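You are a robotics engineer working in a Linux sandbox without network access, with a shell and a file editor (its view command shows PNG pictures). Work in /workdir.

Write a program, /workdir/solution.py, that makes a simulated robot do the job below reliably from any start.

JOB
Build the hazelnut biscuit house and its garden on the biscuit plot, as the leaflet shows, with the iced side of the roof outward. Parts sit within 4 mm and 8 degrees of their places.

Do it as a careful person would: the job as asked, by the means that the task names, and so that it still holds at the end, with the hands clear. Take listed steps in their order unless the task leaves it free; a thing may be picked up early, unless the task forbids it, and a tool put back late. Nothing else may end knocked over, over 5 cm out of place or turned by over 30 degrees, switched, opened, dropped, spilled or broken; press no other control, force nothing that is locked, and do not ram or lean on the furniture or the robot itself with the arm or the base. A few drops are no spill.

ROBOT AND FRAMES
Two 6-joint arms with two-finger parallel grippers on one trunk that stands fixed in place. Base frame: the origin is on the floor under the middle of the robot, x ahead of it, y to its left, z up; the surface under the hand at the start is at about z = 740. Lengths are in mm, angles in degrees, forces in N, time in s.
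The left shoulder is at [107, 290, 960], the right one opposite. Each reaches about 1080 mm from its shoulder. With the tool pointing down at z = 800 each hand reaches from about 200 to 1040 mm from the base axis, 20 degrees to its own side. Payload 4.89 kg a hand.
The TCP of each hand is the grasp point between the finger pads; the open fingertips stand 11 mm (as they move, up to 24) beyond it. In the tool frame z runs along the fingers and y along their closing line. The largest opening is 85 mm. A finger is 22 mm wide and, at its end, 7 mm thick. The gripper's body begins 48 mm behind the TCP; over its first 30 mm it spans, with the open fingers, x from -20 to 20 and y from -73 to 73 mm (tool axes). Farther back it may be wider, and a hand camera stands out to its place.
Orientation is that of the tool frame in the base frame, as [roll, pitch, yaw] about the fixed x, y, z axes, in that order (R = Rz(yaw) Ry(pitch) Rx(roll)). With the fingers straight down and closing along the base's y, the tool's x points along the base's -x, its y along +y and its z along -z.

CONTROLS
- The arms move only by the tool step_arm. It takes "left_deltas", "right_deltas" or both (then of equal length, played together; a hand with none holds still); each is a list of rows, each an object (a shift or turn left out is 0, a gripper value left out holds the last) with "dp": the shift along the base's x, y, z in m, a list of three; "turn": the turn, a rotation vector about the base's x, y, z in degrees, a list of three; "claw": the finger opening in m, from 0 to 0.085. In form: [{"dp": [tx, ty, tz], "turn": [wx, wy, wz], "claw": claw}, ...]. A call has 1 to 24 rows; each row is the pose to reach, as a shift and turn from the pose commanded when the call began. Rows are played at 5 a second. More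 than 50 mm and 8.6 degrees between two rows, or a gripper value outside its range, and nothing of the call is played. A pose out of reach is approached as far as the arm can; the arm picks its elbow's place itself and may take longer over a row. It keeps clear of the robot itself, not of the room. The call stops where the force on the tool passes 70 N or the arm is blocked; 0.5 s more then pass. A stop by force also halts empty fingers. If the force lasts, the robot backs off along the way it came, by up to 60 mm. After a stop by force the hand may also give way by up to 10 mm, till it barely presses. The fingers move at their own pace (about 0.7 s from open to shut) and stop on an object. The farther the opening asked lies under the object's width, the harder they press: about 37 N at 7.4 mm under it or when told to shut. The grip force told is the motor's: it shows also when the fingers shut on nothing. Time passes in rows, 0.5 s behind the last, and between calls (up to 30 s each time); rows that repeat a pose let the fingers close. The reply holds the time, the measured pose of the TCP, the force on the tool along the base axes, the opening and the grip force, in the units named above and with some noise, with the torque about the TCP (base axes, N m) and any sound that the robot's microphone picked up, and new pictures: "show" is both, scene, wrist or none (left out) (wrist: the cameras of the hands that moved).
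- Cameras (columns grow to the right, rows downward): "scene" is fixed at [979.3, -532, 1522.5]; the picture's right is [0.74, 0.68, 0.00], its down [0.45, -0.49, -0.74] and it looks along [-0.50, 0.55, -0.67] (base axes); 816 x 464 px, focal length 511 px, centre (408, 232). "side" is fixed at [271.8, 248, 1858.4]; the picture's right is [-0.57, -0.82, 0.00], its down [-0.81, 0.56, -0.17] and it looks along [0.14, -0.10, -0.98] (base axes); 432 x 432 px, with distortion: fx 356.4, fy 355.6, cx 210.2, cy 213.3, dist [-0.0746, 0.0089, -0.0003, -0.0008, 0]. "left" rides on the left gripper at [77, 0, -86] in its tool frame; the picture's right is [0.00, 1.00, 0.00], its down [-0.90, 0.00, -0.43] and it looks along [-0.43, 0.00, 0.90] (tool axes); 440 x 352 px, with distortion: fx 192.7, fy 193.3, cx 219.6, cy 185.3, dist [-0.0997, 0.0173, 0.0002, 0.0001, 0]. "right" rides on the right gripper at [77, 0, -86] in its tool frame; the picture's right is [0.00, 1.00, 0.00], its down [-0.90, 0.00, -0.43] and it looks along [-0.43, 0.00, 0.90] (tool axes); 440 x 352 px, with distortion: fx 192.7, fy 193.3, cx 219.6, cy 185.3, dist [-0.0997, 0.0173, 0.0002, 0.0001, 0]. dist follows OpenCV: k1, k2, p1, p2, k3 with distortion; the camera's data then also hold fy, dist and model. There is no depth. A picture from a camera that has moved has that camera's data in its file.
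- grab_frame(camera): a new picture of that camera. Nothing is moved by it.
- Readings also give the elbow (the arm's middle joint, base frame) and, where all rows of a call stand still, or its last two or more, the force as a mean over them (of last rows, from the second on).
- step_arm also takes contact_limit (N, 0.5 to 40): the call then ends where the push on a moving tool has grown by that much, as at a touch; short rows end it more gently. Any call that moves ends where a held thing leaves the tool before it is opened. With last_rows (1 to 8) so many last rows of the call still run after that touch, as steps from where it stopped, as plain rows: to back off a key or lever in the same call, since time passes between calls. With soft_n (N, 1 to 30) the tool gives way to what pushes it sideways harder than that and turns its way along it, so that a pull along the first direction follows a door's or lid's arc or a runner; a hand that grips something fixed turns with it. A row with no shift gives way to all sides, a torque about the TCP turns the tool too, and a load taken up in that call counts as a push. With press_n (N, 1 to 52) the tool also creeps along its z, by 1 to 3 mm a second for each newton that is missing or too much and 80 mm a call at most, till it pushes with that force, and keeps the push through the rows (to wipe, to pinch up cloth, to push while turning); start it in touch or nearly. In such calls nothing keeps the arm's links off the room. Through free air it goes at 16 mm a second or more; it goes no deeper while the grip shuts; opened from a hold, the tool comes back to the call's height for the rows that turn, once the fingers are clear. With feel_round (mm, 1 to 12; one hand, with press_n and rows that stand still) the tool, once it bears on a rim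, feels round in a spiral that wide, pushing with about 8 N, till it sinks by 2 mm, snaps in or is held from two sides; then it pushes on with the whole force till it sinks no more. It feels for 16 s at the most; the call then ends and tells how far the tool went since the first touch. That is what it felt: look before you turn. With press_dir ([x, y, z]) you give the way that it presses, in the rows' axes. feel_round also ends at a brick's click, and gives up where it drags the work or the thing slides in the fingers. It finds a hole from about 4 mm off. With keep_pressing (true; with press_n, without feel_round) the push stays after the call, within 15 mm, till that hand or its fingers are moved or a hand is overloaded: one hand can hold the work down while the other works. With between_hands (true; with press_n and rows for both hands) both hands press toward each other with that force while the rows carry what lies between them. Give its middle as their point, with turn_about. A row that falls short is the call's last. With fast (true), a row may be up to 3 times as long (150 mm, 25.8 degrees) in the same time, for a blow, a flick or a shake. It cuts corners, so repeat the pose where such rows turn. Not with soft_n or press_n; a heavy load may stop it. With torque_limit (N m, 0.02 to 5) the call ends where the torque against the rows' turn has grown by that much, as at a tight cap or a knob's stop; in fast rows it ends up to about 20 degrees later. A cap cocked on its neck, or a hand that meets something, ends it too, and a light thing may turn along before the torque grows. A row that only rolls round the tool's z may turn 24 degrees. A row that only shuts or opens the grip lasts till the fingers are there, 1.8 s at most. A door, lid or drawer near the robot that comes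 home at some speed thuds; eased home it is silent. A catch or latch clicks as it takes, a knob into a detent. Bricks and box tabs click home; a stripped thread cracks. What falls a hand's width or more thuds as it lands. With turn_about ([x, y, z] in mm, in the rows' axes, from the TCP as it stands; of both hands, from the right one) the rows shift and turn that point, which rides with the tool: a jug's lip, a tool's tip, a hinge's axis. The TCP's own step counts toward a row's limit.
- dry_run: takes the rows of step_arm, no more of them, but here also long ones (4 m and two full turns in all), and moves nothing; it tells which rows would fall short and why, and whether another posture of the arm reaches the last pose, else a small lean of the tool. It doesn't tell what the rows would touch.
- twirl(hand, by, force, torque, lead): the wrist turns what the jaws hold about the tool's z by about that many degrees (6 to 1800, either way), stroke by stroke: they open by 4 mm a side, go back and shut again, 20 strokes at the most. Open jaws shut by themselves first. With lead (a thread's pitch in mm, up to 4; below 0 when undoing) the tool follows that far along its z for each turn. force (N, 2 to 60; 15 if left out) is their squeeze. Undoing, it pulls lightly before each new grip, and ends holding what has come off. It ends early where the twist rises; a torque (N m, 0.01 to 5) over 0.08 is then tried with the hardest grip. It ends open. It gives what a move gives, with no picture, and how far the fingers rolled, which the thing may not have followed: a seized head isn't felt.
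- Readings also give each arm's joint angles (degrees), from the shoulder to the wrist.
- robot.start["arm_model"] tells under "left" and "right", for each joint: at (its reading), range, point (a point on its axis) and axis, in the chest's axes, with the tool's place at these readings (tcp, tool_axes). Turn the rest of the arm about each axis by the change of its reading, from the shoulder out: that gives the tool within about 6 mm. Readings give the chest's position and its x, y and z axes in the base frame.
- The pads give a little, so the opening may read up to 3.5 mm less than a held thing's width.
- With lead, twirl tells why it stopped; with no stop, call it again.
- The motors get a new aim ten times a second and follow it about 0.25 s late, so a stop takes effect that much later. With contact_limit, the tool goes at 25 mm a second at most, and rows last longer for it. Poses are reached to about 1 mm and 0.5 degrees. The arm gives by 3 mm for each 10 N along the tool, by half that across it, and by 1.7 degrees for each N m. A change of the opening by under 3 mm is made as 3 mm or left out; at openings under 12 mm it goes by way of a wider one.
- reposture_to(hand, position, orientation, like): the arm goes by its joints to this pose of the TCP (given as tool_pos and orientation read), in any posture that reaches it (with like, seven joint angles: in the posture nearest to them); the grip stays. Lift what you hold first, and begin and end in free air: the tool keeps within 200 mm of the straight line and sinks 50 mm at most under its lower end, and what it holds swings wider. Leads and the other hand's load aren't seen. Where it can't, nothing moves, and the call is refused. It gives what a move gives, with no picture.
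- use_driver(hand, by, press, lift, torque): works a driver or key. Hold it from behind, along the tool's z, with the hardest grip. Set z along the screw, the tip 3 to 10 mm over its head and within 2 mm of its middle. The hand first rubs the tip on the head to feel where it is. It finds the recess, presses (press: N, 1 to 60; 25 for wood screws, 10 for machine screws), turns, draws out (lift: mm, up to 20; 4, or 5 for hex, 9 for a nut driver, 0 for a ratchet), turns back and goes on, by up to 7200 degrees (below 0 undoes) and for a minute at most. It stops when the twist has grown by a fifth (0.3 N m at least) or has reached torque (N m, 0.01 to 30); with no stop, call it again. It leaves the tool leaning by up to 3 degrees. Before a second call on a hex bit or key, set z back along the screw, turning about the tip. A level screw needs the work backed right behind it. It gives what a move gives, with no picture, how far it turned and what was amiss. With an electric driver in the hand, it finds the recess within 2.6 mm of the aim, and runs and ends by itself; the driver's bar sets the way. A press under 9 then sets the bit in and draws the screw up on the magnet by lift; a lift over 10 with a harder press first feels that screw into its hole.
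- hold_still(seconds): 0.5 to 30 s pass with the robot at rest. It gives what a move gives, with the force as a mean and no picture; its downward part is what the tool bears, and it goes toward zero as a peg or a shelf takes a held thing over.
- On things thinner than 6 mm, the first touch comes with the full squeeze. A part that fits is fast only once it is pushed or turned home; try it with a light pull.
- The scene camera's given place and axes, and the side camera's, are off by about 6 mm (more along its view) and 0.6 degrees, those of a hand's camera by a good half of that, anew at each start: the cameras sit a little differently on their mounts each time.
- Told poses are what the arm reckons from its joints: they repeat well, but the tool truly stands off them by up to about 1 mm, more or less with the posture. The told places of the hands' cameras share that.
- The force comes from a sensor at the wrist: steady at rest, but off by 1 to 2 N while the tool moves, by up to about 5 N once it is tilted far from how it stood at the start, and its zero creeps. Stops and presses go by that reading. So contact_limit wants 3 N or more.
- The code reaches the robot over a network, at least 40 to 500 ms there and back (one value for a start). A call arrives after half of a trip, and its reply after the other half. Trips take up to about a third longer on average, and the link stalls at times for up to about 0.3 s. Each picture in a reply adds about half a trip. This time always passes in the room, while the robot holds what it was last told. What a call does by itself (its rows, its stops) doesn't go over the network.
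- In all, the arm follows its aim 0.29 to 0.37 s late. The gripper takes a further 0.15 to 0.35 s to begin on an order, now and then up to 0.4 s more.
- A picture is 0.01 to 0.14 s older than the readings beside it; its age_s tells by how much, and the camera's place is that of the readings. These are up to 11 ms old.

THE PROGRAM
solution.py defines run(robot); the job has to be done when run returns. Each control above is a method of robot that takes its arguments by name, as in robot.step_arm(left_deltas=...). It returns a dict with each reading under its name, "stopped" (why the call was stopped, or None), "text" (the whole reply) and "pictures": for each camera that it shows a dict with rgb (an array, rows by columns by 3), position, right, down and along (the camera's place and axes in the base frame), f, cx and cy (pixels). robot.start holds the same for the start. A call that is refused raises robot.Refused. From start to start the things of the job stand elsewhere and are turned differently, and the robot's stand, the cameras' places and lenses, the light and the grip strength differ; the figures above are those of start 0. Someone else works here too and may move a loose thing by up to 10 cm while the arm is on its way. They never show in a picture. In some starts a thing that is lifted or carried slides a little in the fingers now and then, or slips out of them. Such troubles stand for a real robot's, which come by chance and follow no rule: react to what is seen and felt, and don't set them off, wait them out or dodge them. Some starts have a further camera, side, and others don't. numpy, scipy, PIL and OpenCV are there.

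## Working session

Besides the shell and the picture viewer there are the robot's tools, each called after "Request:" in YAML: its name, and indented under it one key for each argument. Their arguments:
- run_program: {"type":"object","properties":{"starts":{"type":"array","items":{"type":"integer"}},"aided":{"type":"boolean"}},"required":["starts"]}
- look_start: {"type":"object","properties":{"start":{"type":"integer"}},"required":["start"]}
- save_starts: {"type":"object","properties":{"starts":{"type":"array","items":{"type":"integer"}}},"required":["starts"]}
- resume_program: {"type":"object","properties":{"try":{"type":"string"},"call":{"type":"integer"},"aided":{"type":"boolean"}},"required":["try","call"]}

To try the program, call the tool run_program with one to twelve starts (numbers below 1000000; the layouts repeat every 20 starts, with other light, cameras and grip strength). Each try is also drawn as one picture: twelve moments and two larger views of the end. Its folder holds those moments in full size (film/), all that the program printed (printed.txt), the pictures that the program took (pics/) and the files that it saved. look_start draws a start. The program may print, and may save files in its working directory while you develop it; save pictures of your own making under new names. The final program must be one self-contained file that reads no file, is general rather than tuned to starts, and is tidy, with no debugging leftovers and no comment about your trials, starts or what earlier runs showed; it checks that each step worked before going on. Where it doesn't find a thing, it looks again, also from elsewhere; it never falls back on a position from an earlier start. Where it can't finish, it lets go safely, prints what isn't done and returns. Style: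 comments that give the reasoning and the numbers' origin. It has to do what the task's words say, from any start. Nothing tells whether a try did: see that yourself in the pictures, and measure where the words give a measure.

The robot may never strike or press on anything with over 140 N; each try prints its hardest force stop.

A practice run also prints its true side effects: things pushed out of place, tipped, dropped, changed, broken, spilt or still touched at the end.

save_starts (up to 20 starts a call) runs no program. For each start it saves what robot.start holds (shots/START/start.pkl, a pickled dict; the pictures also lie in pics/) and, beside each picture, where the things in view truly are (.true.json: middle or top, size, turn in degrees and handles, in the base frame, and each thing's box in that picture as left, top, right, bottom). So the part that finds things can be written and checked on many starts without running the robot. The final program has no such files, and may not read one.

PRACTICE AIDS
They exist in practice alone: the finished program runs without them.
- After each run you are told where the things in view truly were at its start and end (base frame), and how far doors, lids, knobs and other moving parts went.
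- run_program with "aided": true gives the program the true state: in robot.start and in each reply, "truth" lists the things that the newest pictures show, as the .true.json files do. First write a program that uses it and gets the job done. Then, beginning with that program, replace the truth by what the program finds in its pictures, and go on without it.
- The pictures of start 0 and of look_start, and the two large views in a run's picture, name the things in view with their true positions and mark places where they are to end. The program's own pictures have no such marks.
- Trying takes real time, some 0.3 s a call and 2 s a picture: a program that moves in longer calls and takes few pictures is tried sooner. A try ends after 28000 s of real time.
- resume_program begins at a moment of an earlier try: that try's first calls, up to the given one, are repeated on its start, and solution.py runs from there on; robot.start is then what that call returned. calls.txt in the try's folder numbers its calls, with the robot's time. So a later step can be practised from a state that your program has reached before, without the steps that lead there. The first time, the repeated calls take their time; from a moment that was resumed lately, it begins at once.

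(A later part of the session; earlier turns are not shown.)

```bash
cd /workdir/dev; wc -l parts/*.py; ls /workdir; python3 notes.py '027*' | cut -c1-250 | head -150
```

```text
   270 parts/10_geo.py
   134 parts/20_see.py
   152 parts/25_fit.py
   116 parts/30_world.py
   232 parts/40_arm.py
   326 parts/50_plan.py
   111 parts/60_scene.py
   174 parts/65_search.py
    70 parts/70_move.py
   250 parts/75_look.py
   192 parts/78_choose.py
   296 parts/80_build.py
  2323 total
__pycache__
dev
pics
runs
shots
solution.py
start0
v
027_start11
77 left wall: DROP@bring F27(z755 y1.0 e1) Rr65.0/0., MET Rr74.0/0.,
348 right wall:
406 doorway gable: DROP@ins F56(z819 y0.0 e1)
499 window gable: DROP@ins F68(z820 y0.0 e1)
589 door: DROP@ins F81(z778 y0.0)
714 left roof panel: DROP@bring F93(z803 y0.0 e1)
881 right roof panel:
926 ridge roll:
963 chimney: DROP@bring NF F126(z825 y0.0)
1140 left fir foot: DROP@ins F144(z779 y0.0 e0)
1233 right fir foot: DROP@bring F156(z787 y0.0 e1)
1395 left fir crown:
1440 right fir crown: DROP@bring F179(z764 y1.0 e2) Rl52.0/0., UNSEEN F193(z764 y1.0 e2) Rl52.0/0.5, UNSEEN F207(z764 y1.0 e2) Rl52.0/0.5, UNSEEN F221(z764 y1.0 e1) Rl52.0/0.5, MET F235(z764 y1.0 e2) Rl52.0/0.5, MET F249(z764 y1.0 e1) Rl52.0/0.5,
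2429 left side fence: DROP@bring F269(z748 y1.0 e1) Rl60.0/0., NOGRIP Rl60.0/0., NOGRIP Rl60.0/0., NOGRIP Rl60.0/0., NOGRIP Rl60.0/0.,
2972 right side fence: DROP@bring F296(z743 y1.0 e1) Rr60.0/0.,
3189 left front fence: DROP@ins F319(z776 y0.0 e0)
3359 right front fence: DROP@bring F338(z760 y0.0 e74)
3479 left gate post: DROP@bring F355(z746 y1.0 e1) Rl12.0/0.,
3681 right gate post: UNSEEN The house and its garden are built
027_start12
70 left wall: DROP@bring F27(z799 y0.0 e2)
211 right wall: DROP@ins F45(z788 y0.0 e2)
279 doorway gable:
331 window gable: DROP@ins F63(z820 y0.0 e2)
399 door: DROP@bring F74(z779 y0.0)
483 left roof panel: DROP@bring F86(z756 y1.0 e1) Rr17.6/-0.5,
645 right roof panel: DROP@bring F105(z793 y0.0 e1)
754 ridge roll:
793 chimney: DROP@bring F127(z815 y0.0)
869 left fir foot: DROP@bring F139(z776 y0.0 e1) R0 NOHOLD as it lay F149(z770 y0.7 e1) R0 NOHOLD as it lay F159(z760 y0.9 e1) R0 NOHOLD as it lay F167(z760 y1.0 e1) Rl52.0/0.,
1367 right fir foot: DROP@bring F187(z788 y0.0 e1)
1501 left fir crown:
1537 right fir crown: DROP@bring F209(z799 y0.0 e2)
1665 left side fence: DROP@bring F224(z767 y0.0 e0)
1790 right side fence: DROP@ins F242(z771 y0.0 e2)
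1873 left front fence:
1917 right front fence:
1959 left gate post: DROP@bring F264(z755 y0.9 e1) R0 NOHOLD as it lay F273(z755 y0.6 e1) R0 NOHOLD as it lay F282(z755 y0.8 e1) R0 NOHOLD as it lay F291(z755 y0.7 e1) R0 NOHOLD as it lay F300(z755 y0.8 e2) Rl12.0/0.,
2626 right gate post: The house and its garden are built
027_start2
75 left wall: DROP@lift F27(z785 y0.0 e1)
250 right wall: right NOTIN F69(z785 y0.0 e2)
519 doorway gable: DROP@ins F87(z820 y0.0 e1)
595 window gable: DROP@ins F100(z820 y0.0 e1)
676 door: DROP@bring F112(z750 y1.0) Rl28.0/0.,
907 left roof panel: DROP@bring F131(z798 y0.6 e1) Rr17.6/0.5,
1106 right roof panel: DROP@bring F149(z762 y1.0 e1) Rr83.2/-0.5,
1292 ridge roll: DROP@bring NF F176(z746 y0.9) R0 NOHOLD as it lay F186(z746 y1.0) R0 NOHOLD as it lay F196(z746 y1.0) R0 NOHOLD as it lay F206(z746 y0.4) R0 NOHOLD as it lay F216(z746 y1.0) R0 NOHOLD as it lay F226(z746 y0.9) R0 NOHOLD as it lay F23
2135 chimney:
2180 left fir foot: DROP@bring F253(z776 y0.0 e1) R0 NOHOLD as it lay F263(z776 y0.0 e1) R0 NOHOLD as it lay F273(z776 y0.0 e1) R0 NOHOLD as it lay F283(z776 y0.0 e1) R0 NOHOLD as it lay F293(z776 y0.0 e1) R0 NOHOLD as it lay F303(z776 y0.0 e1) R0 NO
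027_start4
80 left wall:
124 right wall: DROP@bring F32(z789 y0.0 e1)
277 doorway gable: DROP@bring F49(z829 y0.7 e1) The left wall AMISS The doorway gable AMISS F66(z767 y1.0 e1) F76(z763 y1.0 e1)
528 left wall: Rr74.0/0., UNSEEN F90(z767 y1.0 e1) Rr74.0/0., left NOTIN F122(z763 y1.0 e1) Rr74.0/0.,
1091 doorway gable: R0 NOHOLD as it lay F141(z757 y1.0 e1) Rl50.0/0., The left wall AMISS F158(z763 y1.0 e1)
1340 left wall: R0 NOHOLD as it lay F168(z763 y1.0 e0) R0 NOHOLD as it lay F178(z763 y1.0 e1) R0 NOHOLD as it lay F188(z763 y1.0 e1) GIVEN UP left wall
1726 door: DROP@bring F200(z743 y1.0) Rl28.0/0.,
1912 chimney: DROP@ins F220(z814 y0.0)
1992 left fir foot: DROP@bring F232(z769 y0.8 e1) R0 NOHOLD as it lay F242(z769 y0.8 e1) R0 NOHOLD as it lay F252(z770 y0.7 e1) R0 NOHOLD as it lay F262(z768 y0.8 e0) R0 NOHOLD as it lay F272(z760 y1.0 e1) R0 RELOC F284(z744 y1.0 e1) Rl42.0/0., left 
027_start5
71 left wall: DROP@bring F27(z797 y0.0 e1)
201 right wall:
234 doorway gable: DROP@bring F49(z807 y0.0 e2)
365 window gable: DROP@ins F65(z820 y0.0 e2)
439 door: DROP@ins F78(z778 y0.0)
536 left roof panel: DROP@bring F90(z756 y1.0 e1) Rl17.6/-0.5,
717 right roof panel: DROP@ins F110(z758 y1.0 e1) Rr83.2/-0.5,
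897 ridge roll: DROP@ins F131(z886 y1.0)
974 chimney: DROP@bring F141(z773 y1.0) Rr18.0/0., NOGRIP Rr18.0/0., NOGRIP Rr18.0/0., NOGRIP Rr18.0/0., NOGRIP Rr18.0/0., SLIP F162(z765 y1.0) R0 NOHOLD as it lay F171(z765 y1.0) GIVEN UP chimney
1494 left fir foot:
1530 right fir foot: DROP@bring NF F209(z765 y1.0 e1) Rr52.0/0., right fir NOTIN F241(z748 y1.0 e1) Rr52.0/0.5, right fir NOTIN F273(z748 y1.0 e2) Rr52.0/0., right fir NOTIN F305(z747 y1.0 e2) Rr52.0/0., right fir NOTIN F337(z747 y1.0 e1) Rl42.0/0., 
027_start9
67 left wall: DROP@bring F27(z763 y1.0 e0) R0 NOHOLD as it lay F37(z763 y1.0 e1) R0 NOHOLD as it lay F47(z763 y1.0 e1) R0 NOHOLD as it lay F57(z763 y1.0 e1) R0 NOHOLD as it lay F67(z763 y1.0 e1) R0 NOHOLD as it lay F77(z763 y1.0 e1) R0 NOHOLD as it l
790 right wall: DROP@bring F98(z758 y1.0 e1) Rr65.0/0., The right wall AMISS F121(z790 y0.3 e1) right NOTIN F159(z789 y0.3 e1) SLIP F171(z763 y1.0 e1) R0 NOHOLD as it lay F181(z763 y1.0 e1) R0 NOHOLD as it lay F191(z763 y1.0 e0) R0 NOHOLD as it lay F
```

```bash
cd /workdir/dev; cat mk.sh; ./mk.sh dev; wc -l ../solution.py; grep -n "DROP_P" ../solution.py | head; cat wrap.py
```

```text
#!/bin/bash
# mk.sh dev [extra file]: program + logging wrapper ; mk.sh : the program alone
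cd /workdir/dev
if [ "$1" = dev ]; then (cat parts/*.py; sed "/^#EXTRA/r ${2:-/dev/null}" wrap.py) > ../solution.py; else cat parts/*.py > ../solution.py; fi
python3 -m py_compile ../solution.py && wc -l ../solution.py
2386 ../solution.py
2386 ../solution.py
# development wrapper: logging and recording around the real program
import sys, pickle, traceback, time, os
np.set_printoptions(precision=2, suppress=True, linewidth=200)
LOG=open('log.txt','w'); EVENTS=[]; STATE={}
def log(*a):
    b=STATE.get('b'); print('%7.1f'%(b.hands[0].readings['clock'] if b else 0),*a,file=LOG); LOG.flush()
def snapshot(b):
    s=b.scene
    return dict(plot=s.plot,built={k.name:v for k,v in s.built.items()},racks=list(s.racks),packed=[[(x.kind,x.pose) for x in p] for p in s.packed],
                loose=[(x.kind,x.pose) for x in s.loose],lost=[(x.kind,x.pose) for x in s.lost],mounts=[h.mount for h in b.hands],tints=[h.tint for h in b.hands],loads=[h.load and (h.load.kind,h.load.pose) for h in b.hands])
def callers(n=4):
    return [f.name for f in traceback.extract_stack()[:-2] if f.name not in ('wrapped','<listcomp>','<genexpr>')][-n:]
class Proxy:
    def __init__(s,r): s.r=r; s.start=r.start; s.Refused=r.Refused; s.n=0
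    def __getattr__(s,name):
        def wrapped(**kw):
            rep=getattr(s.r,name)(**kw); s.n+=1
            if name=='step_arm':
                side='left' if 'left_deltas' in kw else 'right'; rows=kw[side+'_deltas']
                log('   #%d'%s.n,side[0],'/'.join(callers(3)),len(rows),'dp',np.array(rows[-1]['dp'])*1000,{k:v for k,v in kw.items() if 'deltas' not in k} or '','->',np.array(rep[side+'_tool_pos']),np.array(rep[side+'_orientation']),'F',np.array(rep[side+'_force']),'w',rep[side+'_gripper_width'],rep[side+'_gripper_force'],rep['stopped'] or '', [l for l in rep['text'].split('\n') if 'sound' in l or 'heard' in l] or '')
            if rep.get('pictures'):
                b=STATE['b']
                for cam,p in rep['pictures'].items():
                    q=dict(p); q['rgb']=cv2.imencode('.png',np.asarray(p['rgb'],np.uint8))[1].tobytes()
                    EVENTS.append(dict(call=s.n,cam=cam,picture=q,readings={k:v for k,v in b.hands[0].readings.items() if k not in('pictures','arm_model','text','truth')},truth=rep.get('truth'),state=snapshot(b),by=callers(),step=STATE.get('step')))
                    STATE['truth']=rep.get('truth')
                    log('   #%d'%s.n,'picture',len(EVENTS)-1,cam,'/'.join(callers()))
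            return rep
        return wrapped
def patch(cls,name,after=None,before=None):
    old=getattr(cls,name)
    def wrapped(self,*a,**k):
        if before: before(self,*a,**k)
        r=old(self,*a,**k)
        if after: after(r,self,*a,**k)
        return r
    setattr(cls,name,wrapped)
patch(Arms,'__init__',after=lambda r,b,*a:STATE.update(b=b))
patch(Builder,'build',before=lambda b,step,*a:(STATE.update(step=step.name),log('=====',step.name)))
patch(Fit,'refine',after=lambda r,f,*a,**k:log('  fit',callers(3),f.first[0].kind,len(f.first),'step',f.step[:6],f.step[6:] if f.step[6:].any() else '','sup %.2f seen %.0f'%(f.support,f.seen)) if 'locate' not in callers(3) else None)
patch(Trouble,'__init__',before=lambda t,*a:log('!!!!! TROUBLE',a[0]) if a[0]!='out of reach' or 'direct' not in callers(6) else None)
_print=print
def print(*a,**k):
    if k: _print(*a,**k)
    else: log('NOTE',*a); STATE['notes']=STATE.get('notes',0)+1; _print(*a) if STATE['notes']<1 or a[0][:3] in('Not','The','EXC','Sto') and 'is not seen' not in a[0] else None
_icing=icing
def icing(*a):
    r=_icing(*a); log('  icing',r); return r
TRUE={'wall':'biscuit wall','roof':'roof panel','foot':'fir tree foot','crown':'fir tree crown','post':'gate post','fence':'biscuit fence'}
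def _accepted(r,b,views,lost,seen):
    t=[np.array(x['centre'])-seen.centre for x in STATE.get('truth') or [] if x['name']==TRUE.get(seen.kind,seen.kind)]
    log('NOTE found',seen.kind,seen.centre.round(),'up',seen.pose[2,:3].round(2),'err',min(t,key=np.linalg.norm).round(1) if t else None,'pictures to',len(EVENTS)-1)
patch(Eyes,'accept',after=_accepted)
patch(Planner,'relay',after=lambda r,b,*a:'would_serve' in callers(3) or log('NOTE relay',r and (r[0].hand.side,round(r[0].grasp.width,1),r[0].grasp.approach.round(1),r[1].tool[:3,3].round())))
#EXTRA
_run=run
def run(robot):
    try: _run(Proxy(robot))
    except BaseException:
        log(traceback.format_exc()); print('EXC at',STATE.get('step'),traceback.format_exc()[-300:])
    finally:
        if STATE.get('given'): _print('given up',STATE['given'])
        pickle.dump(dict(events=EVENTS,start={k:v for k,v in robot.start.items() if k!='pictures'}),open('events.pkl','wb'))
```

Request:
run_program:
  starts: [116,117,118,119,120,122,124,125]

```text
start 116: the program ran to its end; ended at 839 s after 417 calls; force stops 0; side effects: none; picture: runs/028_start116/film.png
truly, at the start (base frame, mm): biscuit plot middle [613.0, 38.0, 750.0], turned -86.0 degrees; biscuit wall middle [421.0, -248.0, 785.0], turned -90.0 degrees; window gable middle [676.0, -248.0, 808.0], turned -90.0 degrees; roof panel middle [574.0, -248.0, 796.0], turned 67.0 degrees; fir tree foot middle [625.0, 386.0, 775.0], turned -90.0 degrees; fir tree crown middle [676.0, 386.0, 786.0], turned -90.0 degrees; gate post middle [472.0, 415.0, 776.0], turned -90.0 degrees; biscuit wall middle [472.0, -248.0, 785.0], turned -90.0 degrees; doorway gable middle [625.0, -248.0, 808.0], turned -90.0 degrees; roof panel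 middle [523.0, -248.0, 796.0], turned 67.0 degrees; fir tree foot middle [626.0, 286.0, 775.0], turned -90.0 degrees; fir tree crown middle [677.0, 286.0, 786.0], turned -90.0 degrees; gate post middle [421.0, 415.0, 776.0], turned -90.0 degrees; biscuit fence middle [574.0, 386.0, 768.0], turned -90.0 degrees; biscuit fence middle [575.0, 286.0, 768.0], turned -90.0 degrees; biscuit fence middle [523.0, 385.0, 768.0], turned -90.0 degrees
truly, at the end (base frame, mm): biscuit plot middle [613.0, 38.0, 750.0], turned -86.0 degrees; biscuit wall middle [624.0, 88.0, 788.0], turned -176.0 degrees; window gable middle [674.0, 44.0, 820.0], turned -86.0 degrees; roof panel middle [624.0, 79.0, 847.0], turned -86.0 degrees; fir tree foot middle [665.0, 154.0, 779.0], turned -86.0 degrees; fir tree crown middle [665.0, 154.0, 798.0], turned -176.0 degrees; gate post middle [511.0, 56.0, 778.0], turned -176.0 degrees; biscuit wall middle [632.0, -8.0, 788.0], turned -176.0 degrees; doorway gable middle [582.0, 37.0, 820.0], turned -86.0 degrees; roof panel middle [632.0, 2.0, 847.0], turned 94.0 degrees; fir tree foot middle [682.0, -69.0, 779.0], turned -86.0 degrees; fir tree crown middle [682.0, -70.0, 798.0], turned -176.0 degrees; gate post middle [516.0, 4.0, 778.0], turned -177.0 degrees; biscuit fence middle [569.0, 167.0, 771.0], turned -176.0 degrees; biscuit fence middle [589.0, -97.0, 771.0], turned -176.0 degrees; biscuit fence middle [507.0, 115.0, 771.0], turned -86.0 degrees
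The house and its garden are built.

start 117: the program ran to its end; ended at 898 s after 431 calls; force stops 0; side effects: none; picture: runs/028_start117/film.png
truly, at the start (base frame, mm): biscuit plot middle [589.0, 93.0, 750.0], turned -89.0 degrees; biscuit wall middle [474.0, -192.0, 785.0], turned -92.0 degrees; window gable middle [728.0, -199.0, 808.0], turned -92.0 degrees; roof panel middle [626.0, -196.0, 796.0], turned 65.0 degrees; fir tree foot middle [675.0, 435.0, 775.0], turned -90.0 degrees; fir tree crown middle [726.0, 435.0, 786.0], turned -90.0 degrees; gate post middle [522.0, 465.0, 776.0], turned -90.0 degrees; biscuit wall middle [525.0, -193.0, 785.0], turned -92.0 degrees; doorway gable middle [677.0, -197.0, 808.0], turned -92.0 degrees; roof panel middle [575.0, -195.0, 796.0], turned 65.0 degrees; fir tree foot middle [675.0, 335.0, 775.0], turned -90.0 degrees; fir tree crown middle [726.0, 335.0, 786.0], turned -90.0 degrees; gate post middle [471.0, 465.0, 776.0], turned -90.0 degrees; biscuit fence middle [624.0, 435.0, 768.0], turned -90.0 degrees; biscuit fence middle [624.0, 335.0, 768.0], turned -90.0 degrees; biscuit fence middle [573.0, 435.0, 768.0], turned -90.0 degrees
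truly, at the end (base frame, mm): biscuit plot middle [589.0, 93.0, 750.0], turned -89.0 degrees; biscuit wall middle [603.0, 140.0, 788.0], turned -179.0 degrees; window gable middle [650.0, 94.0, 820.0], turned -89.0 degrees; roof panel middle [604.0, 131.0, 847.0], turned -89.0 degrees; fir tree foot middle [645.0, 206.0, 779.0], turned -89.0 degrees; fir tree crown middle [644.0, 206.0, 798.0], turned -178.0 degrees; gate post middle [489.0, 64.0, 778.0], turned -88.0 degrees; biscuit wall middle [605.0, 44.0, 788.0], turned -179.0 degrees; doorway gable middle [558.0, 92.0, 820.0], turned -89.0 degrees; roof panel middle [604.0, 54.0, 847.0], turned 91.0 degrees; fir tree foot middle [651.0, -18.0, 779.0], turned -89.0 degrees; fir tree crown middle [650.0, -18.0, 798.0], turned -178.0 degrees; gate post middle [488.0, 116.0, 778.0], turned -89.0 degrees; biscuit fence middle [486.0, 175.0, 771.0], turned -89.0 degrees; biscuit fence middle [490.0, 5.0, 771.0], turned -88.0 degrees; biscuit fence middle [550.0, 225.0, 771.0], turned -178.0 degrees
The house and its garden are built.

start 118: the program ran to its end; ended at 393 s after 234 calls; force stops 1, the hardest at 79 N; side effects: none; picture: runs/028_start118/film.png
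truly, at the start (base frame, mm): biscuit plot middle [489.0, 23.0, 750.0], turned 88.0 degrees; biscuit wall middle [432.0, -260.0, 785.0], turned -91.0 degrees; window gable middle [687.0, -262.0, 808.0], turned -91.0 degrees; roof panel middle [585.0, -261.0, 796.0], turned 66.0 degrees; fir tree foot middle [625.0, 385.0, 775.0], turned -90.0 degrees; fir tree crown middle [676.0, 385.0, 786.0], turned -90.0 degrees; gate post middle [472.0, 415.0, 776.0], turned -90.0 degrees; biscuit wall middle [483.0, -261.0, 785.0], turned -91.0 degrees; doorway gable middle [636.0, -262.0, 808.0], turned -91.0 degrees; roof panel middle [534.0, -261.0, 796.0], turned 66.0 degrees; fir tree foot middle [625.0, 285.0, 775.0], turned -90.0 degrees; fir tree crown middle [676.0, 285.0, 786.0], turned -90.0 degrees; gate post middle [421.0, 415.0, 776.0], turned -90.0 degrees; biscuit fence middle [574.0, 385.0, 768.0], turned -90.0 degrees; biscuit fence middle [574.0, 285.0, 768.0], turned -90.0 degrees; biscuit fence middle [523.0, 385.0, 768.0], turned -90.0 degrees
truly, at the end (base frame, mm): biscuit plot middle [489.0, 23.0, 750.0], turned 88.0 degrees; biscuit wall middle [472.0, -24.0, 788.0], turned -2.0 degrees; window gable middle [428.0, 25.0, 820.0], turned -92.0 degrees; roof panel middle [585.0, -261.0, 796.0], turned 57.0 degrees; fir tree foot middle [625.0, 385.0, 775.0], turned -90.0 degrees; fir tree crown middle [676.0, 385.0, 786.0], turned -90.0 degrees; gate post middle [472.0, 415.0, 776.0], turned -90.0 degrees; biscuit wall middle [476.0, 72.0, 788.0], turned -2.0 degrees; doorway gable middle [520.0, 22.0, 820.0], turned -92.0 degrees; roof panel middle [473.0, -15.0, 847.0], turned 88.0 degrees; fir tree foot middle [625.0, 285.0, 775.0], turned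 -90.0 degrees; fir tree crown middle [676.0, 285.0, 786.0], turned -90.0 degrees; gate post middle [421.0, 415.0, 776.0], turned -90.0 degrees; biscuit fence middle [574.0, 385.0, 768.0], turned -90.0 degrees; biscuit fence middle [574.0, 285.0, 768.0], turned -90.0 degrees; biscuit fence middle [523.0, 385.0, 768.0], turned -90.0 degrees
Not done: right roof panel, ridge roll, chimney, left fir foot, right fir foot, left fir crown, right fir crown, left side fence, right side fence, left front fence, right front fence, left gate post, right gate post.

start 119: the program ran to its end; ended at 995 s after 411 calls; force stops 0; side effects: none; picture: runs/028_start119/film.png
truly, at the start (base frame, mm): biscuit plot middle [601.0, -24.0, 750.0], turned -89.0 degrees; biscuit wall middle [434.0, -372.0, 785.0], turned -73.0 degrees; window gable middle [678.0, -298.0, 808.0], turned -73.0 degrees; roof panel middle [580.0, -328.0, 796.0], turned 84.0 degrees; fir tree foot middle [625.0, 335.0, 775.0], turned -90.0 degrees; fir tree crown middle [676.0, 335.0, 786.0], turned -90.0 degrees; gate post middle [472.0, 365.0, 776.0], turned -90.0 degrees; biscuit wall middle [482.0, -357.0, 785.0], turned -73.0 degrees; doorway gable middle [629.0, -313.0, 808.0], turned -73.0 degrees; roof panel middle [531.0, -342.0, 796.0], turned 84.0 degrees; fir tree foot middle [625.0, 235.0, 775.0], turned -90.0 degrees; fir tree crown middle [676.0, 235.0, 786.0], turned -90.0 degrees; gate post middle [421.0, 365.0, 776.0], turned -90.0 degrees; biscuit fence middle [574.0, 335.0, 768.0], turned -90.0 degrees; biscuit fence middle [574.0, 235.0, 768.0], turned -90.0 degrees; biscuit fence middle [523.0, 335.0, 768.0], turned -90.0 degrees
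truly, at the end (base frame, mm): biscuit plot middle [601.0, -24.0, 750.0], turned -89.0 degrees; biscuit wall middle [615.0, 25.0, 788.0], turned 1.0 degrees; window gable middle [661.0, -21.0, 820.0], turned -89.0 degrees; roof panel middle [615.0, 16.0, 847.0], turned -89.0 degrees; fir tree foot middle [659.0, 90.0, 779.0], turned -89.0 degrees; fir tree crown middle [658.0, 91.0, 798.0], turned -179.0 degrees; gate post middle [501.0, 0.0, 778.0], turned -134.0 degrees; biscuit wall middle [617.0, -71.0, 788.0], turned 1.0 degrees; doorway gable middle [569.0, -23.0, 820.0], turned -89.0 degrees; roof panel middle [615.0, -61.0, 847.0], turned 91.0 degrees; fir tree foot middle [663.0, -134.0, 779.0], turned -89.0 degrees; fir tree crown middle [663.0, -135.0, 798.0], turned -179.0 degrees; gate post middle [502.0, -52.0, 778.0], turned -134.0 degrees; biscuit fence middle [564.0, 108.0, 771.0], turned -179.0 degrees; biscuit fence middle [568.0, -157.0, 771.0], turned -179.0 degrees; biscuit fence middle [499.0, 59.0, 771.0], turned -89.0 degrees
The house and its garden are built.

start 120: the program ran to its end; ended at 807 s after 406 calls; force stops 0; side effects: none; picture: runs/028_start120/film.png
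truly, at the start (base frame, mm): biscuit plot middle [512.0, -42.0, 750.0], turned 179.0 degrees; biscuit wall middle [382.0, -300.0, 785.0], turned -87.0 degrees; window gable middle [637.0, -285.0, 808.0], turned -87.0 degrees; roof panel middle [535.0, -291.0, 796.0], turned 70.0 degrees; fir tree foot middle [578.0, 338.0, 775.0], turned -91.0 degrees; fir tree crown middle [629.0, 336.0, 786.0], turned -91.0 degrees; gate post middle [426.0, 371.0, 776.0], turned -91.0 degrees; biscuit wall middle [433.0, -297.0, 785.0], turned -87.0 degrees; doorway gable middle [586.0, -288.0, 808.0], turned -87.0 degrees; roof panel middle [484.0, -294.0, 796.0], turned 70.0 degrees; fir tree foot middle [576.0, 238.0, 775.0], turned -91.0 degrees; fir tree crown middle [627.0, 236.0, 786.0], turned -91.0 degrees; gate post middle [375.0, 373.0, 776.0], turned -91.0 degrees; biscuit fence middle [527.0, 339.0, 768.0], turned -91.0 degrees; biscuit fence middle [525.0, 239.0, 768.0], turned -91.0 degrees; biscuit fence middle [476.0, 340.0, 768.0], turned -91.0 degrees
truly, at the end (base frame, mm): biscuit plot middle [512.0, -42.0, 750.0], turned 179.0 degrees; biscuit wall middle [560.0, -57.0, 788.0], turned -91.0 degrees; window gable middle [512.0, -103.0, 820.0], turned -1.0 degrees; roof panel middle [552.0, -57.0, 847.0], turned 179.0 degrees; fir tree foot middle [623.0, -103.0, 779.0], turned 179.0 degrees; fir tree crown middle [398.0, -99.0, 798.0], turned -92.0 degrees; gate post middle [540.0, 58.0, 778.0], turned -92.0 degrees; biscuit wall middle [464.0, -56.0, 788.0], turned -91.0 degrees; doorway gable middle [514.0, -11.0, 820.0], turned -1.0 degrees; roof panel middle [475.0, -55.0, 847.0], turned -1.0 degrees; fir tree foot middle [399.0, -100.0, 779.0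], turned 179.0 degrees; fir tree crown middle [622.0, -103.0, 798.0], turned -91.0 degrees; gate post middle [487.0, 59.0, 778.0], turned -91.0 degrees; biscuit fence middle [644.0, -10.0, 771.0], turned -91.0 degrees; biscuit fence middle [599.0, 57.0, 771.0], turned 179.0 degrees; biscuit fence middle [380.0, -4.0, 771.0], turned -91.0 degrees
The house and its garden are built.

start 122: the program ran to its end; ended at 861 s after 417 calls; force stops 0; side effects: none; picture: runs/028_start122/film.png
truly, at the start (base frame, mm): biscuit plot middle [635.0, -74.0, 750.0], turned 90.0 degrees; biscuit wall middle [469.0, -351.0, 785.0], turned -89.0 degrees; window gable middle [724.0, -347.0, 808.0], turned -89.0 degrees; roof panel middle [622.0, -349.0, 796.0], turned 68.0 degrees; fir tree foot middle [675.0, 285.0, 775.0], turned -90.0 degrees; fir tree crown middle [726.0, 285.0, 786.0], turned -90.0 degrees; gate post middle [522.0, 315.0, 776.0], turned -90.0 degrees; biscuit wall middle [520.0, -350.0, 785.0], turned -89.0 degrees; doorway gable middle [673.0, -348.0, 808.0], turned -89.0 degrees; roof panel middle [571.0, -349.0, 796.0], turned 68.0 degrees; fir tree foot middle [675.0, 185.0, 775.0], turned -90.0 degrees; fir tree crown middle [726.0, 185.0, 786.0], turned -90.0 degrees; gate post middle [471.0, 315.0, 776.0], turned -90.0 degrees; biscuit fence middle [624.0, 285.0, 768.0], turned -90.0 degrees; biscuit fence middle [624.0, 185.0, 768.0], turned -90.0 degrees; biscuit fence middle [573.0, 285.0, 768.0], turned -90.0 degrees
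truly, at the end (base frame, mm): biscuit plot middle [635.0, -74.0, 750.0], turned 90.0 degrees; biscuit wall middle [620.0, -123.0, 788.0], turned 0.0 degrees; window gable middle [575.0, -75.0, 820.0], turned -90.0 degrees; roof panel middle [621.0, -114.0, 847.0], turned 90.0 degrees; fir tree foot middle [575.0, -186.0, 779.0], turned -91.0 degrees; fir tree crown middle [575.0, -186.0, 798.0], turned 179.0 degrees; gate post middle [735.0, -101.0, 778.0], turned -90.0 degrees; biscuit wall middle [621.0, -27.0, 788.0], turned 0.0 degrees; doorway gable middle [667.0, -76.0, 820.0], turned -90.0 degrees; roof panel middle [622.0, -37.0, 847.0], turned -90.0 degrees; fir tree foot middle [575.0, 38.0, 779.0], turned -91.0 degrees; fir tree crown middle [575.0, 38.0, 798.0], turned -1.0 degrees; gate post middle [735.0, -49.0, 778.0], turned -91.0 degrees; biscuit fence middle [669.0, -207.0, 771.0], turned 0.0 degrees; biscuit fence middle [670.0, 58.0, 771.0], turned 0.0 degrees; biscuit fence middle [736.0, 10.0, 771.0], turned -90.0 degrees
The house and its garden are built.

start 124: the program ran to its end; ended at 869 s after 406 calls; force stops 0; side effects: none; picture: runs/028_start124/film.png
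truly, at the start (base frame, mm): biscuit plot middle [536.0, -92.0, 750.0], turned -175.0 degrees; biscuit wall middle [380.0, -381.0, 785.0], turned -81.0 degrees; window gable middle [632.0, -342.0, 808.0], turned -81.0 degrees; roof panel middle [532.0, -358.0, 796.0], turned 76.0 degrees; fir tree foot middle [580.0, 286.0, 775.0], turned -92.0 degrees; fir tree crown middle [631.0, 284.0, 786.0], turned -92.0 degrees; gate post middle [429.0, 321.0, 776.0], turned -92.0 degrees; biscuit wall middle [431.0, -373.0, 785.0], turned -81.0 degrees; doorway gable middle [582.0, -350.0, 808.0], turned -81.0 degrees; roof panel middle [481.0, -365.0, 796.0], turned 76.0 degrees; fir tree foot middle [577.0, 186.0, 775.0], turned -92.0 degrees; fir tree crown middle [628.0, 184.0, 786.0], turned -92.0 degrees; gate post middle [378.0, 323.0, 776.0], turned -92.0 degrees; biscuit fence middle [529.0, 288.0, 768.0], turned -92.0 degrees; biscuit fence middle [526.0, 188.0, 768.0], turned -92.0 degrees; biscuit fence middle [478.0, 289.0, 768.0], turned -92.0 degrees
truly, at the end (base frame, mm): biscuit plot middle [536.0, -92.0, 750.0], turned -175.0 degrees; biscuit wall middle [586.0, -103.0, 788.0], turned -85.0 degrees; window gable middle [542.0, -152.0, 820.0], turned 5.0 degrees; roof panel middle [577.0, -102.0, 847.0], turned -175.0 degrees; fir tree foot middle [652.0, -142.0, 779.0], turned -175.0 degrees; fir tree crown middle [652.0, -142.0, 798.0], turned -85.0 degrees; gate post middle [554.0, 10.0, 778.0], turned -85.0 degrees; biscuit wall middle [490.0, -110.0, 788.0], turned -85.0 degrees; doorway gable middle [535.0, -61.0, 820.0], turned 5.0 degrees; roof panel middle [500.0, -111.0, 847.0], turned 5.0 degrees; fir tree foot middle [429.0, -161.0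, 779.0], turned -175.0 degrees; fir tree crown middle [429.0, -161.0, 798.0], turned -86.0 degrees; gate post middle [502.0, 6.0, 778.0], turned -85.0 degrees; biscuit fence middle [664.0, -45.0, 771.0], turned -85.0 degrees; biscuit fence middle [613.0, 15.0, 771.0], turned -176.0 degrees; biscuit fence middle [401.0, -68.0, 771.0], turned -85.0 degrees
The house and its garden are built.

start 125: the program ran to its end; ended at 833 s after 426 calls; force stops 0; side effects: none; picture: runs/028_start125/film.png
truly, at the start (base frame, mm): biscuit plot middle [687.0, -68.0, 750.0], turned -96.0 degrees; biscuit wall middle [520.0, -381.0, 785.0], turned -86.0 degrees; window gable middle [774.0, -365.0, 808.0], turned -86.0 degrees; roof panel middle [672.0, -371.0, 796.0], turned 71.0 degrees; fir tree foot middle [725.0, 285.0, 775.0], turned -90.0 degrees; fir tree crown middle [776.0, 285.0, 786.0], turned -90.0 degrees; gate post middle [572.0, 315.0, 776.0], turned -90.0 degrees; biscuit wall middle [571.0, -378.0, 785.0], turned -86.0 degrees; doorway gable middle [723.0, -368.0, 808.0], turned -86.0 degrees; roof panel middle [622.0, -374.0, 796.0], turned 71.0 degrees; fir tree foot middle [725.0, 185.0, 775.0], turned -90.0 degrees; fir tree crown middle [776.0, 185.0, 786.0], turned -90.0 degrees; gate post middle [521.0, 315.0, 776.0], turned -90.0 degrees; biscuit fence middle [674.0, 285.0, 768.0], turned -90.0 degrees; biscuit fence middle [674.0, 185.0, 768.0], turned -90.0 degrees; biscuit fence middle [623.0, 285.0, 768.0], turned -90.0 degrees
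truly, at the end (base frame, mm): biscuit plot middle [687.0, -68.0, 750.0], turned -96.0 degrees; biscuit wall middle [707.0, -21.0, 788.0], turned -6.0 degrees; window gable middle [748.0, -73.0, 820.0], turned -96.0 degrees; roof panel middle [705.0, -30.0, 847.0], turned -96.0 degrees; fir tree foot middle [757.0, 37.0, 779.0], turned -95.0 degrees; fir tree crown middle [757.0, 37.0, 798.0], turned -5.0 degrees; gate post middle [590.0, -33.0, 778.0], turned -95.0 degrees; biscuit wall middle [698.0, -117.0, 788.0], turned -6.0 degrees; doorway gable middle [656.0, -64.0, 820.0], turned -96.0 degrees; roof panel middle [699.0, -107.0, 847.0], turned 84.0 degrees; fir tree foot middle [736.0, -186.0, 779.0], turned -96.0 degrees; fir tree crown middle [735.0, -187.0, 798.0], turned -6.0 degrees; gate post middle [585.0, -85.0, 778.0], turned -140.0 degrees; biscuit fence middle [664.0, 66.0, 771.0], turned -5.0 degrees; biscuit fence middle [579.0, -144.0, 771.0], turned -96.0 degrees; biscuit fence middle [639.0, -197.0, 771.0], turned 174.0 degrees
The house and its garden are built.
```

```bash
cd /workdir/dev; python3 notes.py '028*' | cut -c1-250 | grep -v ":$"; cat lg.sh; grep -n "=====\|TROUBLE\|NOTE" ../runs/028_start118/log.txt | cut -c1-200
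```

```text
028_start116
773 right gate post: The house and its garden are built
028_start117
836 right gate post: The house and its garden are built
028_start118
265 left roof panel: arm fell short++++++++++++++++++++++++++++++++++++++++ Giving up after repeated tries a move was refused row 1 steps farther than a row can; nothing moved right panel, ridge , , left fir , right fir , left fir , right fir , left 
028_start119
916 right gate post: The house and its garden are built
028_start120
745 right gate post: The house and its garden are built
028_start122
790 right gate post: The house and its garden are built
028_start124
805 right gate post: The house and its garden are built
028_start125
767 right gate post: The house and its garden are built
#!/bin/bash
# lg.sh run from to : compact log between two robot times
awk -v a=$2 -v b=${3:-99999} '$1+0>=a && $1+0<=b && $1 ~ /^[0-9.]+$/' /workdir/runs/$1/log.txt | sed -E "s/\[ +/[/g; s/ +/ /g; s#/along/follow##; s#/follow##; s/\{'contact_limit': ([0-9.]+)\}/L\1/; s/'//g; s/dp \[[^]]*\] //; s/stopped in row ([0-9]+) \([a-z ]*\): the force on the tool changed.*/TOUCH \1/" | { [ -n "$F" ] && cat || grep -v " fit "; } | cut -c1-${W:-190}
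41:   64.6 ===== left wall
71:  109.6 ===== right wall
93:  141.7 ===== doorway gable
118:  184.5 ===== window gable
143:  223.3 ===== door
172:  265.9 ===== left roof panel
207:  323.9 !!!!! TROUBLE the arm fell short
208:  323.9 NOTE Left roof panel: the arm fell short.
211:  326.4 !!!!! TROUBLE the arm fell short
212:  326.4 NOTE Right roof panel: the arm fell short.
215:  328.8 !!!!! TROUBLE the arm fell short
216:  328.8 NOTE Right roof panel: the arm fell short.
219:  331.1 !!!!! TROUBLE the arm fell short
220:  331.1 NOTE Right roof panel: the arm fell short.
223:  333.5 !!!!! TROUBLE the arm fell short
224:  333.5 NOTE Right roof panel: the arm fell short.
227:  335.9 !!!!! TROUBLE the arm fell short
228:  335.9 NOTE Right roof panel: the arm fell short.
231:  338.4 !!!!! TROUBLE the arm fell short
232:  338.4 NOTE Right roof panel: the arm fell short.
235:  340.8 !!!!! TROUBLE the arm fell short
236:  340.8 NOTE Right roof panel: the arm fell short.
239:  343.0 !!!!! TROUBLE the arm fell short
240:  343.0 NOTE Right roof panel: the arm fell short.
243:  345.5 !!!!! TROUBLE the arm fell short
244:  345.5 NOTE Right roof panel: the arm fell short.
247:  347.9 !!!!! TROUBLE the arm fell short
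248:  347.9 NOTE Right roof panel: the arm fell short.
251:  350.4 !!!!! TROUBLE the arm fell short
252:  350.4 NOTE Right roof panel: the arm fell short.
255:  352.8 !!!!! TROUBLE the arm fell short
256:  352.8 NOTE Right roof panel: the arm fell short.
259:  355.1 !!!!! TROUBLE the arm fell short
260:  355.1 NOTE Right roof panel: the arm fell short.
263:  357.5 !!!!! TROUBLE the arm fell short
264:  357.5 NOTE Right roof panel: the arm fell short.
266:  358.4 !!!!! TROUBLE the arm fell short
267:  358.4 NOTE Right roof panel: the arm fell short.
269:  359.4 !!!!! TROUBLE the arm fell short
270:  359.4 NOTE Right roof panel: the arm fell short.
272:  360.3 !!!!! TROUBLE the arm fell short
273:  360.3 NOTE Right roof panel: the arm fell short.
275:  361.2 !!!!! TROUBLE the arm fell short
276:  361.2 NOTE Right roof panel: the arm fell short.
278:  362.1 !!!!! TROUBLE the arm fell short
279:  362.1 NOTE Right roof panel: the arm fell short.
281:  363.1 !!!!! TROUBLE the arm fell short
282:  363.1 NOTE Right roof panel: the arm fell short.
284:  364.0 !!!!! TROUBLE the arm fell short
285:  364.0 NOTE Right roof panel: the arm fell short.
287:  364.9 !!!!! TROUBLE the arm fell short
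288:  364.9 NOTE Right roof panel: the arm fell short.
290:  365.8 !!!!! TROUBLE the arm fell short
291:  365.8 NOTE Right roof panel: the arm fell short.
293:  366.8 !!!!! TROUBLE the arm fell short
294:  366.8 NOTE Right roof panel: the arm fell short.
296:  367.7 !!!!! TROUBLE the arm fell short
297:  367.7 NOTE Right roof panel: the arm fell short.
299:  368.6 !!!!! TROUBLE the arm fell short
300:  368.6 NOTE Right roof panel: the arm fell short.
302:  369.5 !!!!! TROUBLE the arm fell short
303:  369.5 NOTE Right roof panel: the arm fell short.
305:  370.5 !!!!! TROUBLE the arm fell short
306:  370.5 NOTE Right roof panel: the arm fell short.
308:  371.4 !!!!! TROUBLE the arm fell short
309:  371.4 NOTE Right roof panel: the arm fell short.
311:  372.3 !!!!! TROUBLE the arm fell short
312:  372.3 NOTE Right roof panel: the arm fell short.
314:  373.2 !!!!! TROUBLE the arm fell short
315:  373.2 NOTE Right roof panel: the arm fell short.
317:  374.2 !!!!! TROUBLE the arm fell short
318:  374.2 NOTE Right roof panel: the arm fell short.
320:  375.1 !!!!! TROUBLE the arm fell short
321:  375.1 NOTE Right roof panel: the arm fell short.
323:  376.0 !!!!! TROUBLE the arm fell short
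324:  376.0 NOTE Right roof panel: the arm fell short.
326:  377.0 !!!!! TROUBLE the arm fell short
327:  377.0 NOTE Right roof panel: the arm fell short.
329:  377.9 !!!!! TROUBLE the arm fell short
330:  377.9 NOTE Right roof panel: the arm fell short.
332:  378.8 !!!!! TROUBLE the arm fell short
333:  378.8 NOTE Right roof panel: the arm fell short.
335:  379.8 !!!!! TROUBLE the arm fell short
336:  379.8 NOTE Right roof panel: the arm fell short.
338:  380.7 !!!!! TROUBLE the arm fell short
339:  380.7 NOTE Right roof panel: the arm fell short.
341:  381.6 !!!!! TROUBLE the arm fell short
342:  381.6 NOTE Right roof panel: the arm fell short.
343:  381.6 NOTE Giving up after repeated tries.
345:  384.0 !!!!! TROUBLE a move was refused (row 1 steps farther than a row can; nothing moved)
346:  384.0 NOTE Withdrawing: a move was refused (row 1 steps farther than a row can; nothing moved).
349:  393.4 NOTE Not done: right roof panel, ridge roll, chimney, left fir foot, right fir foot, left fir crown, right fir crown, left side fence, right side fence, left front fence, right front fence
```

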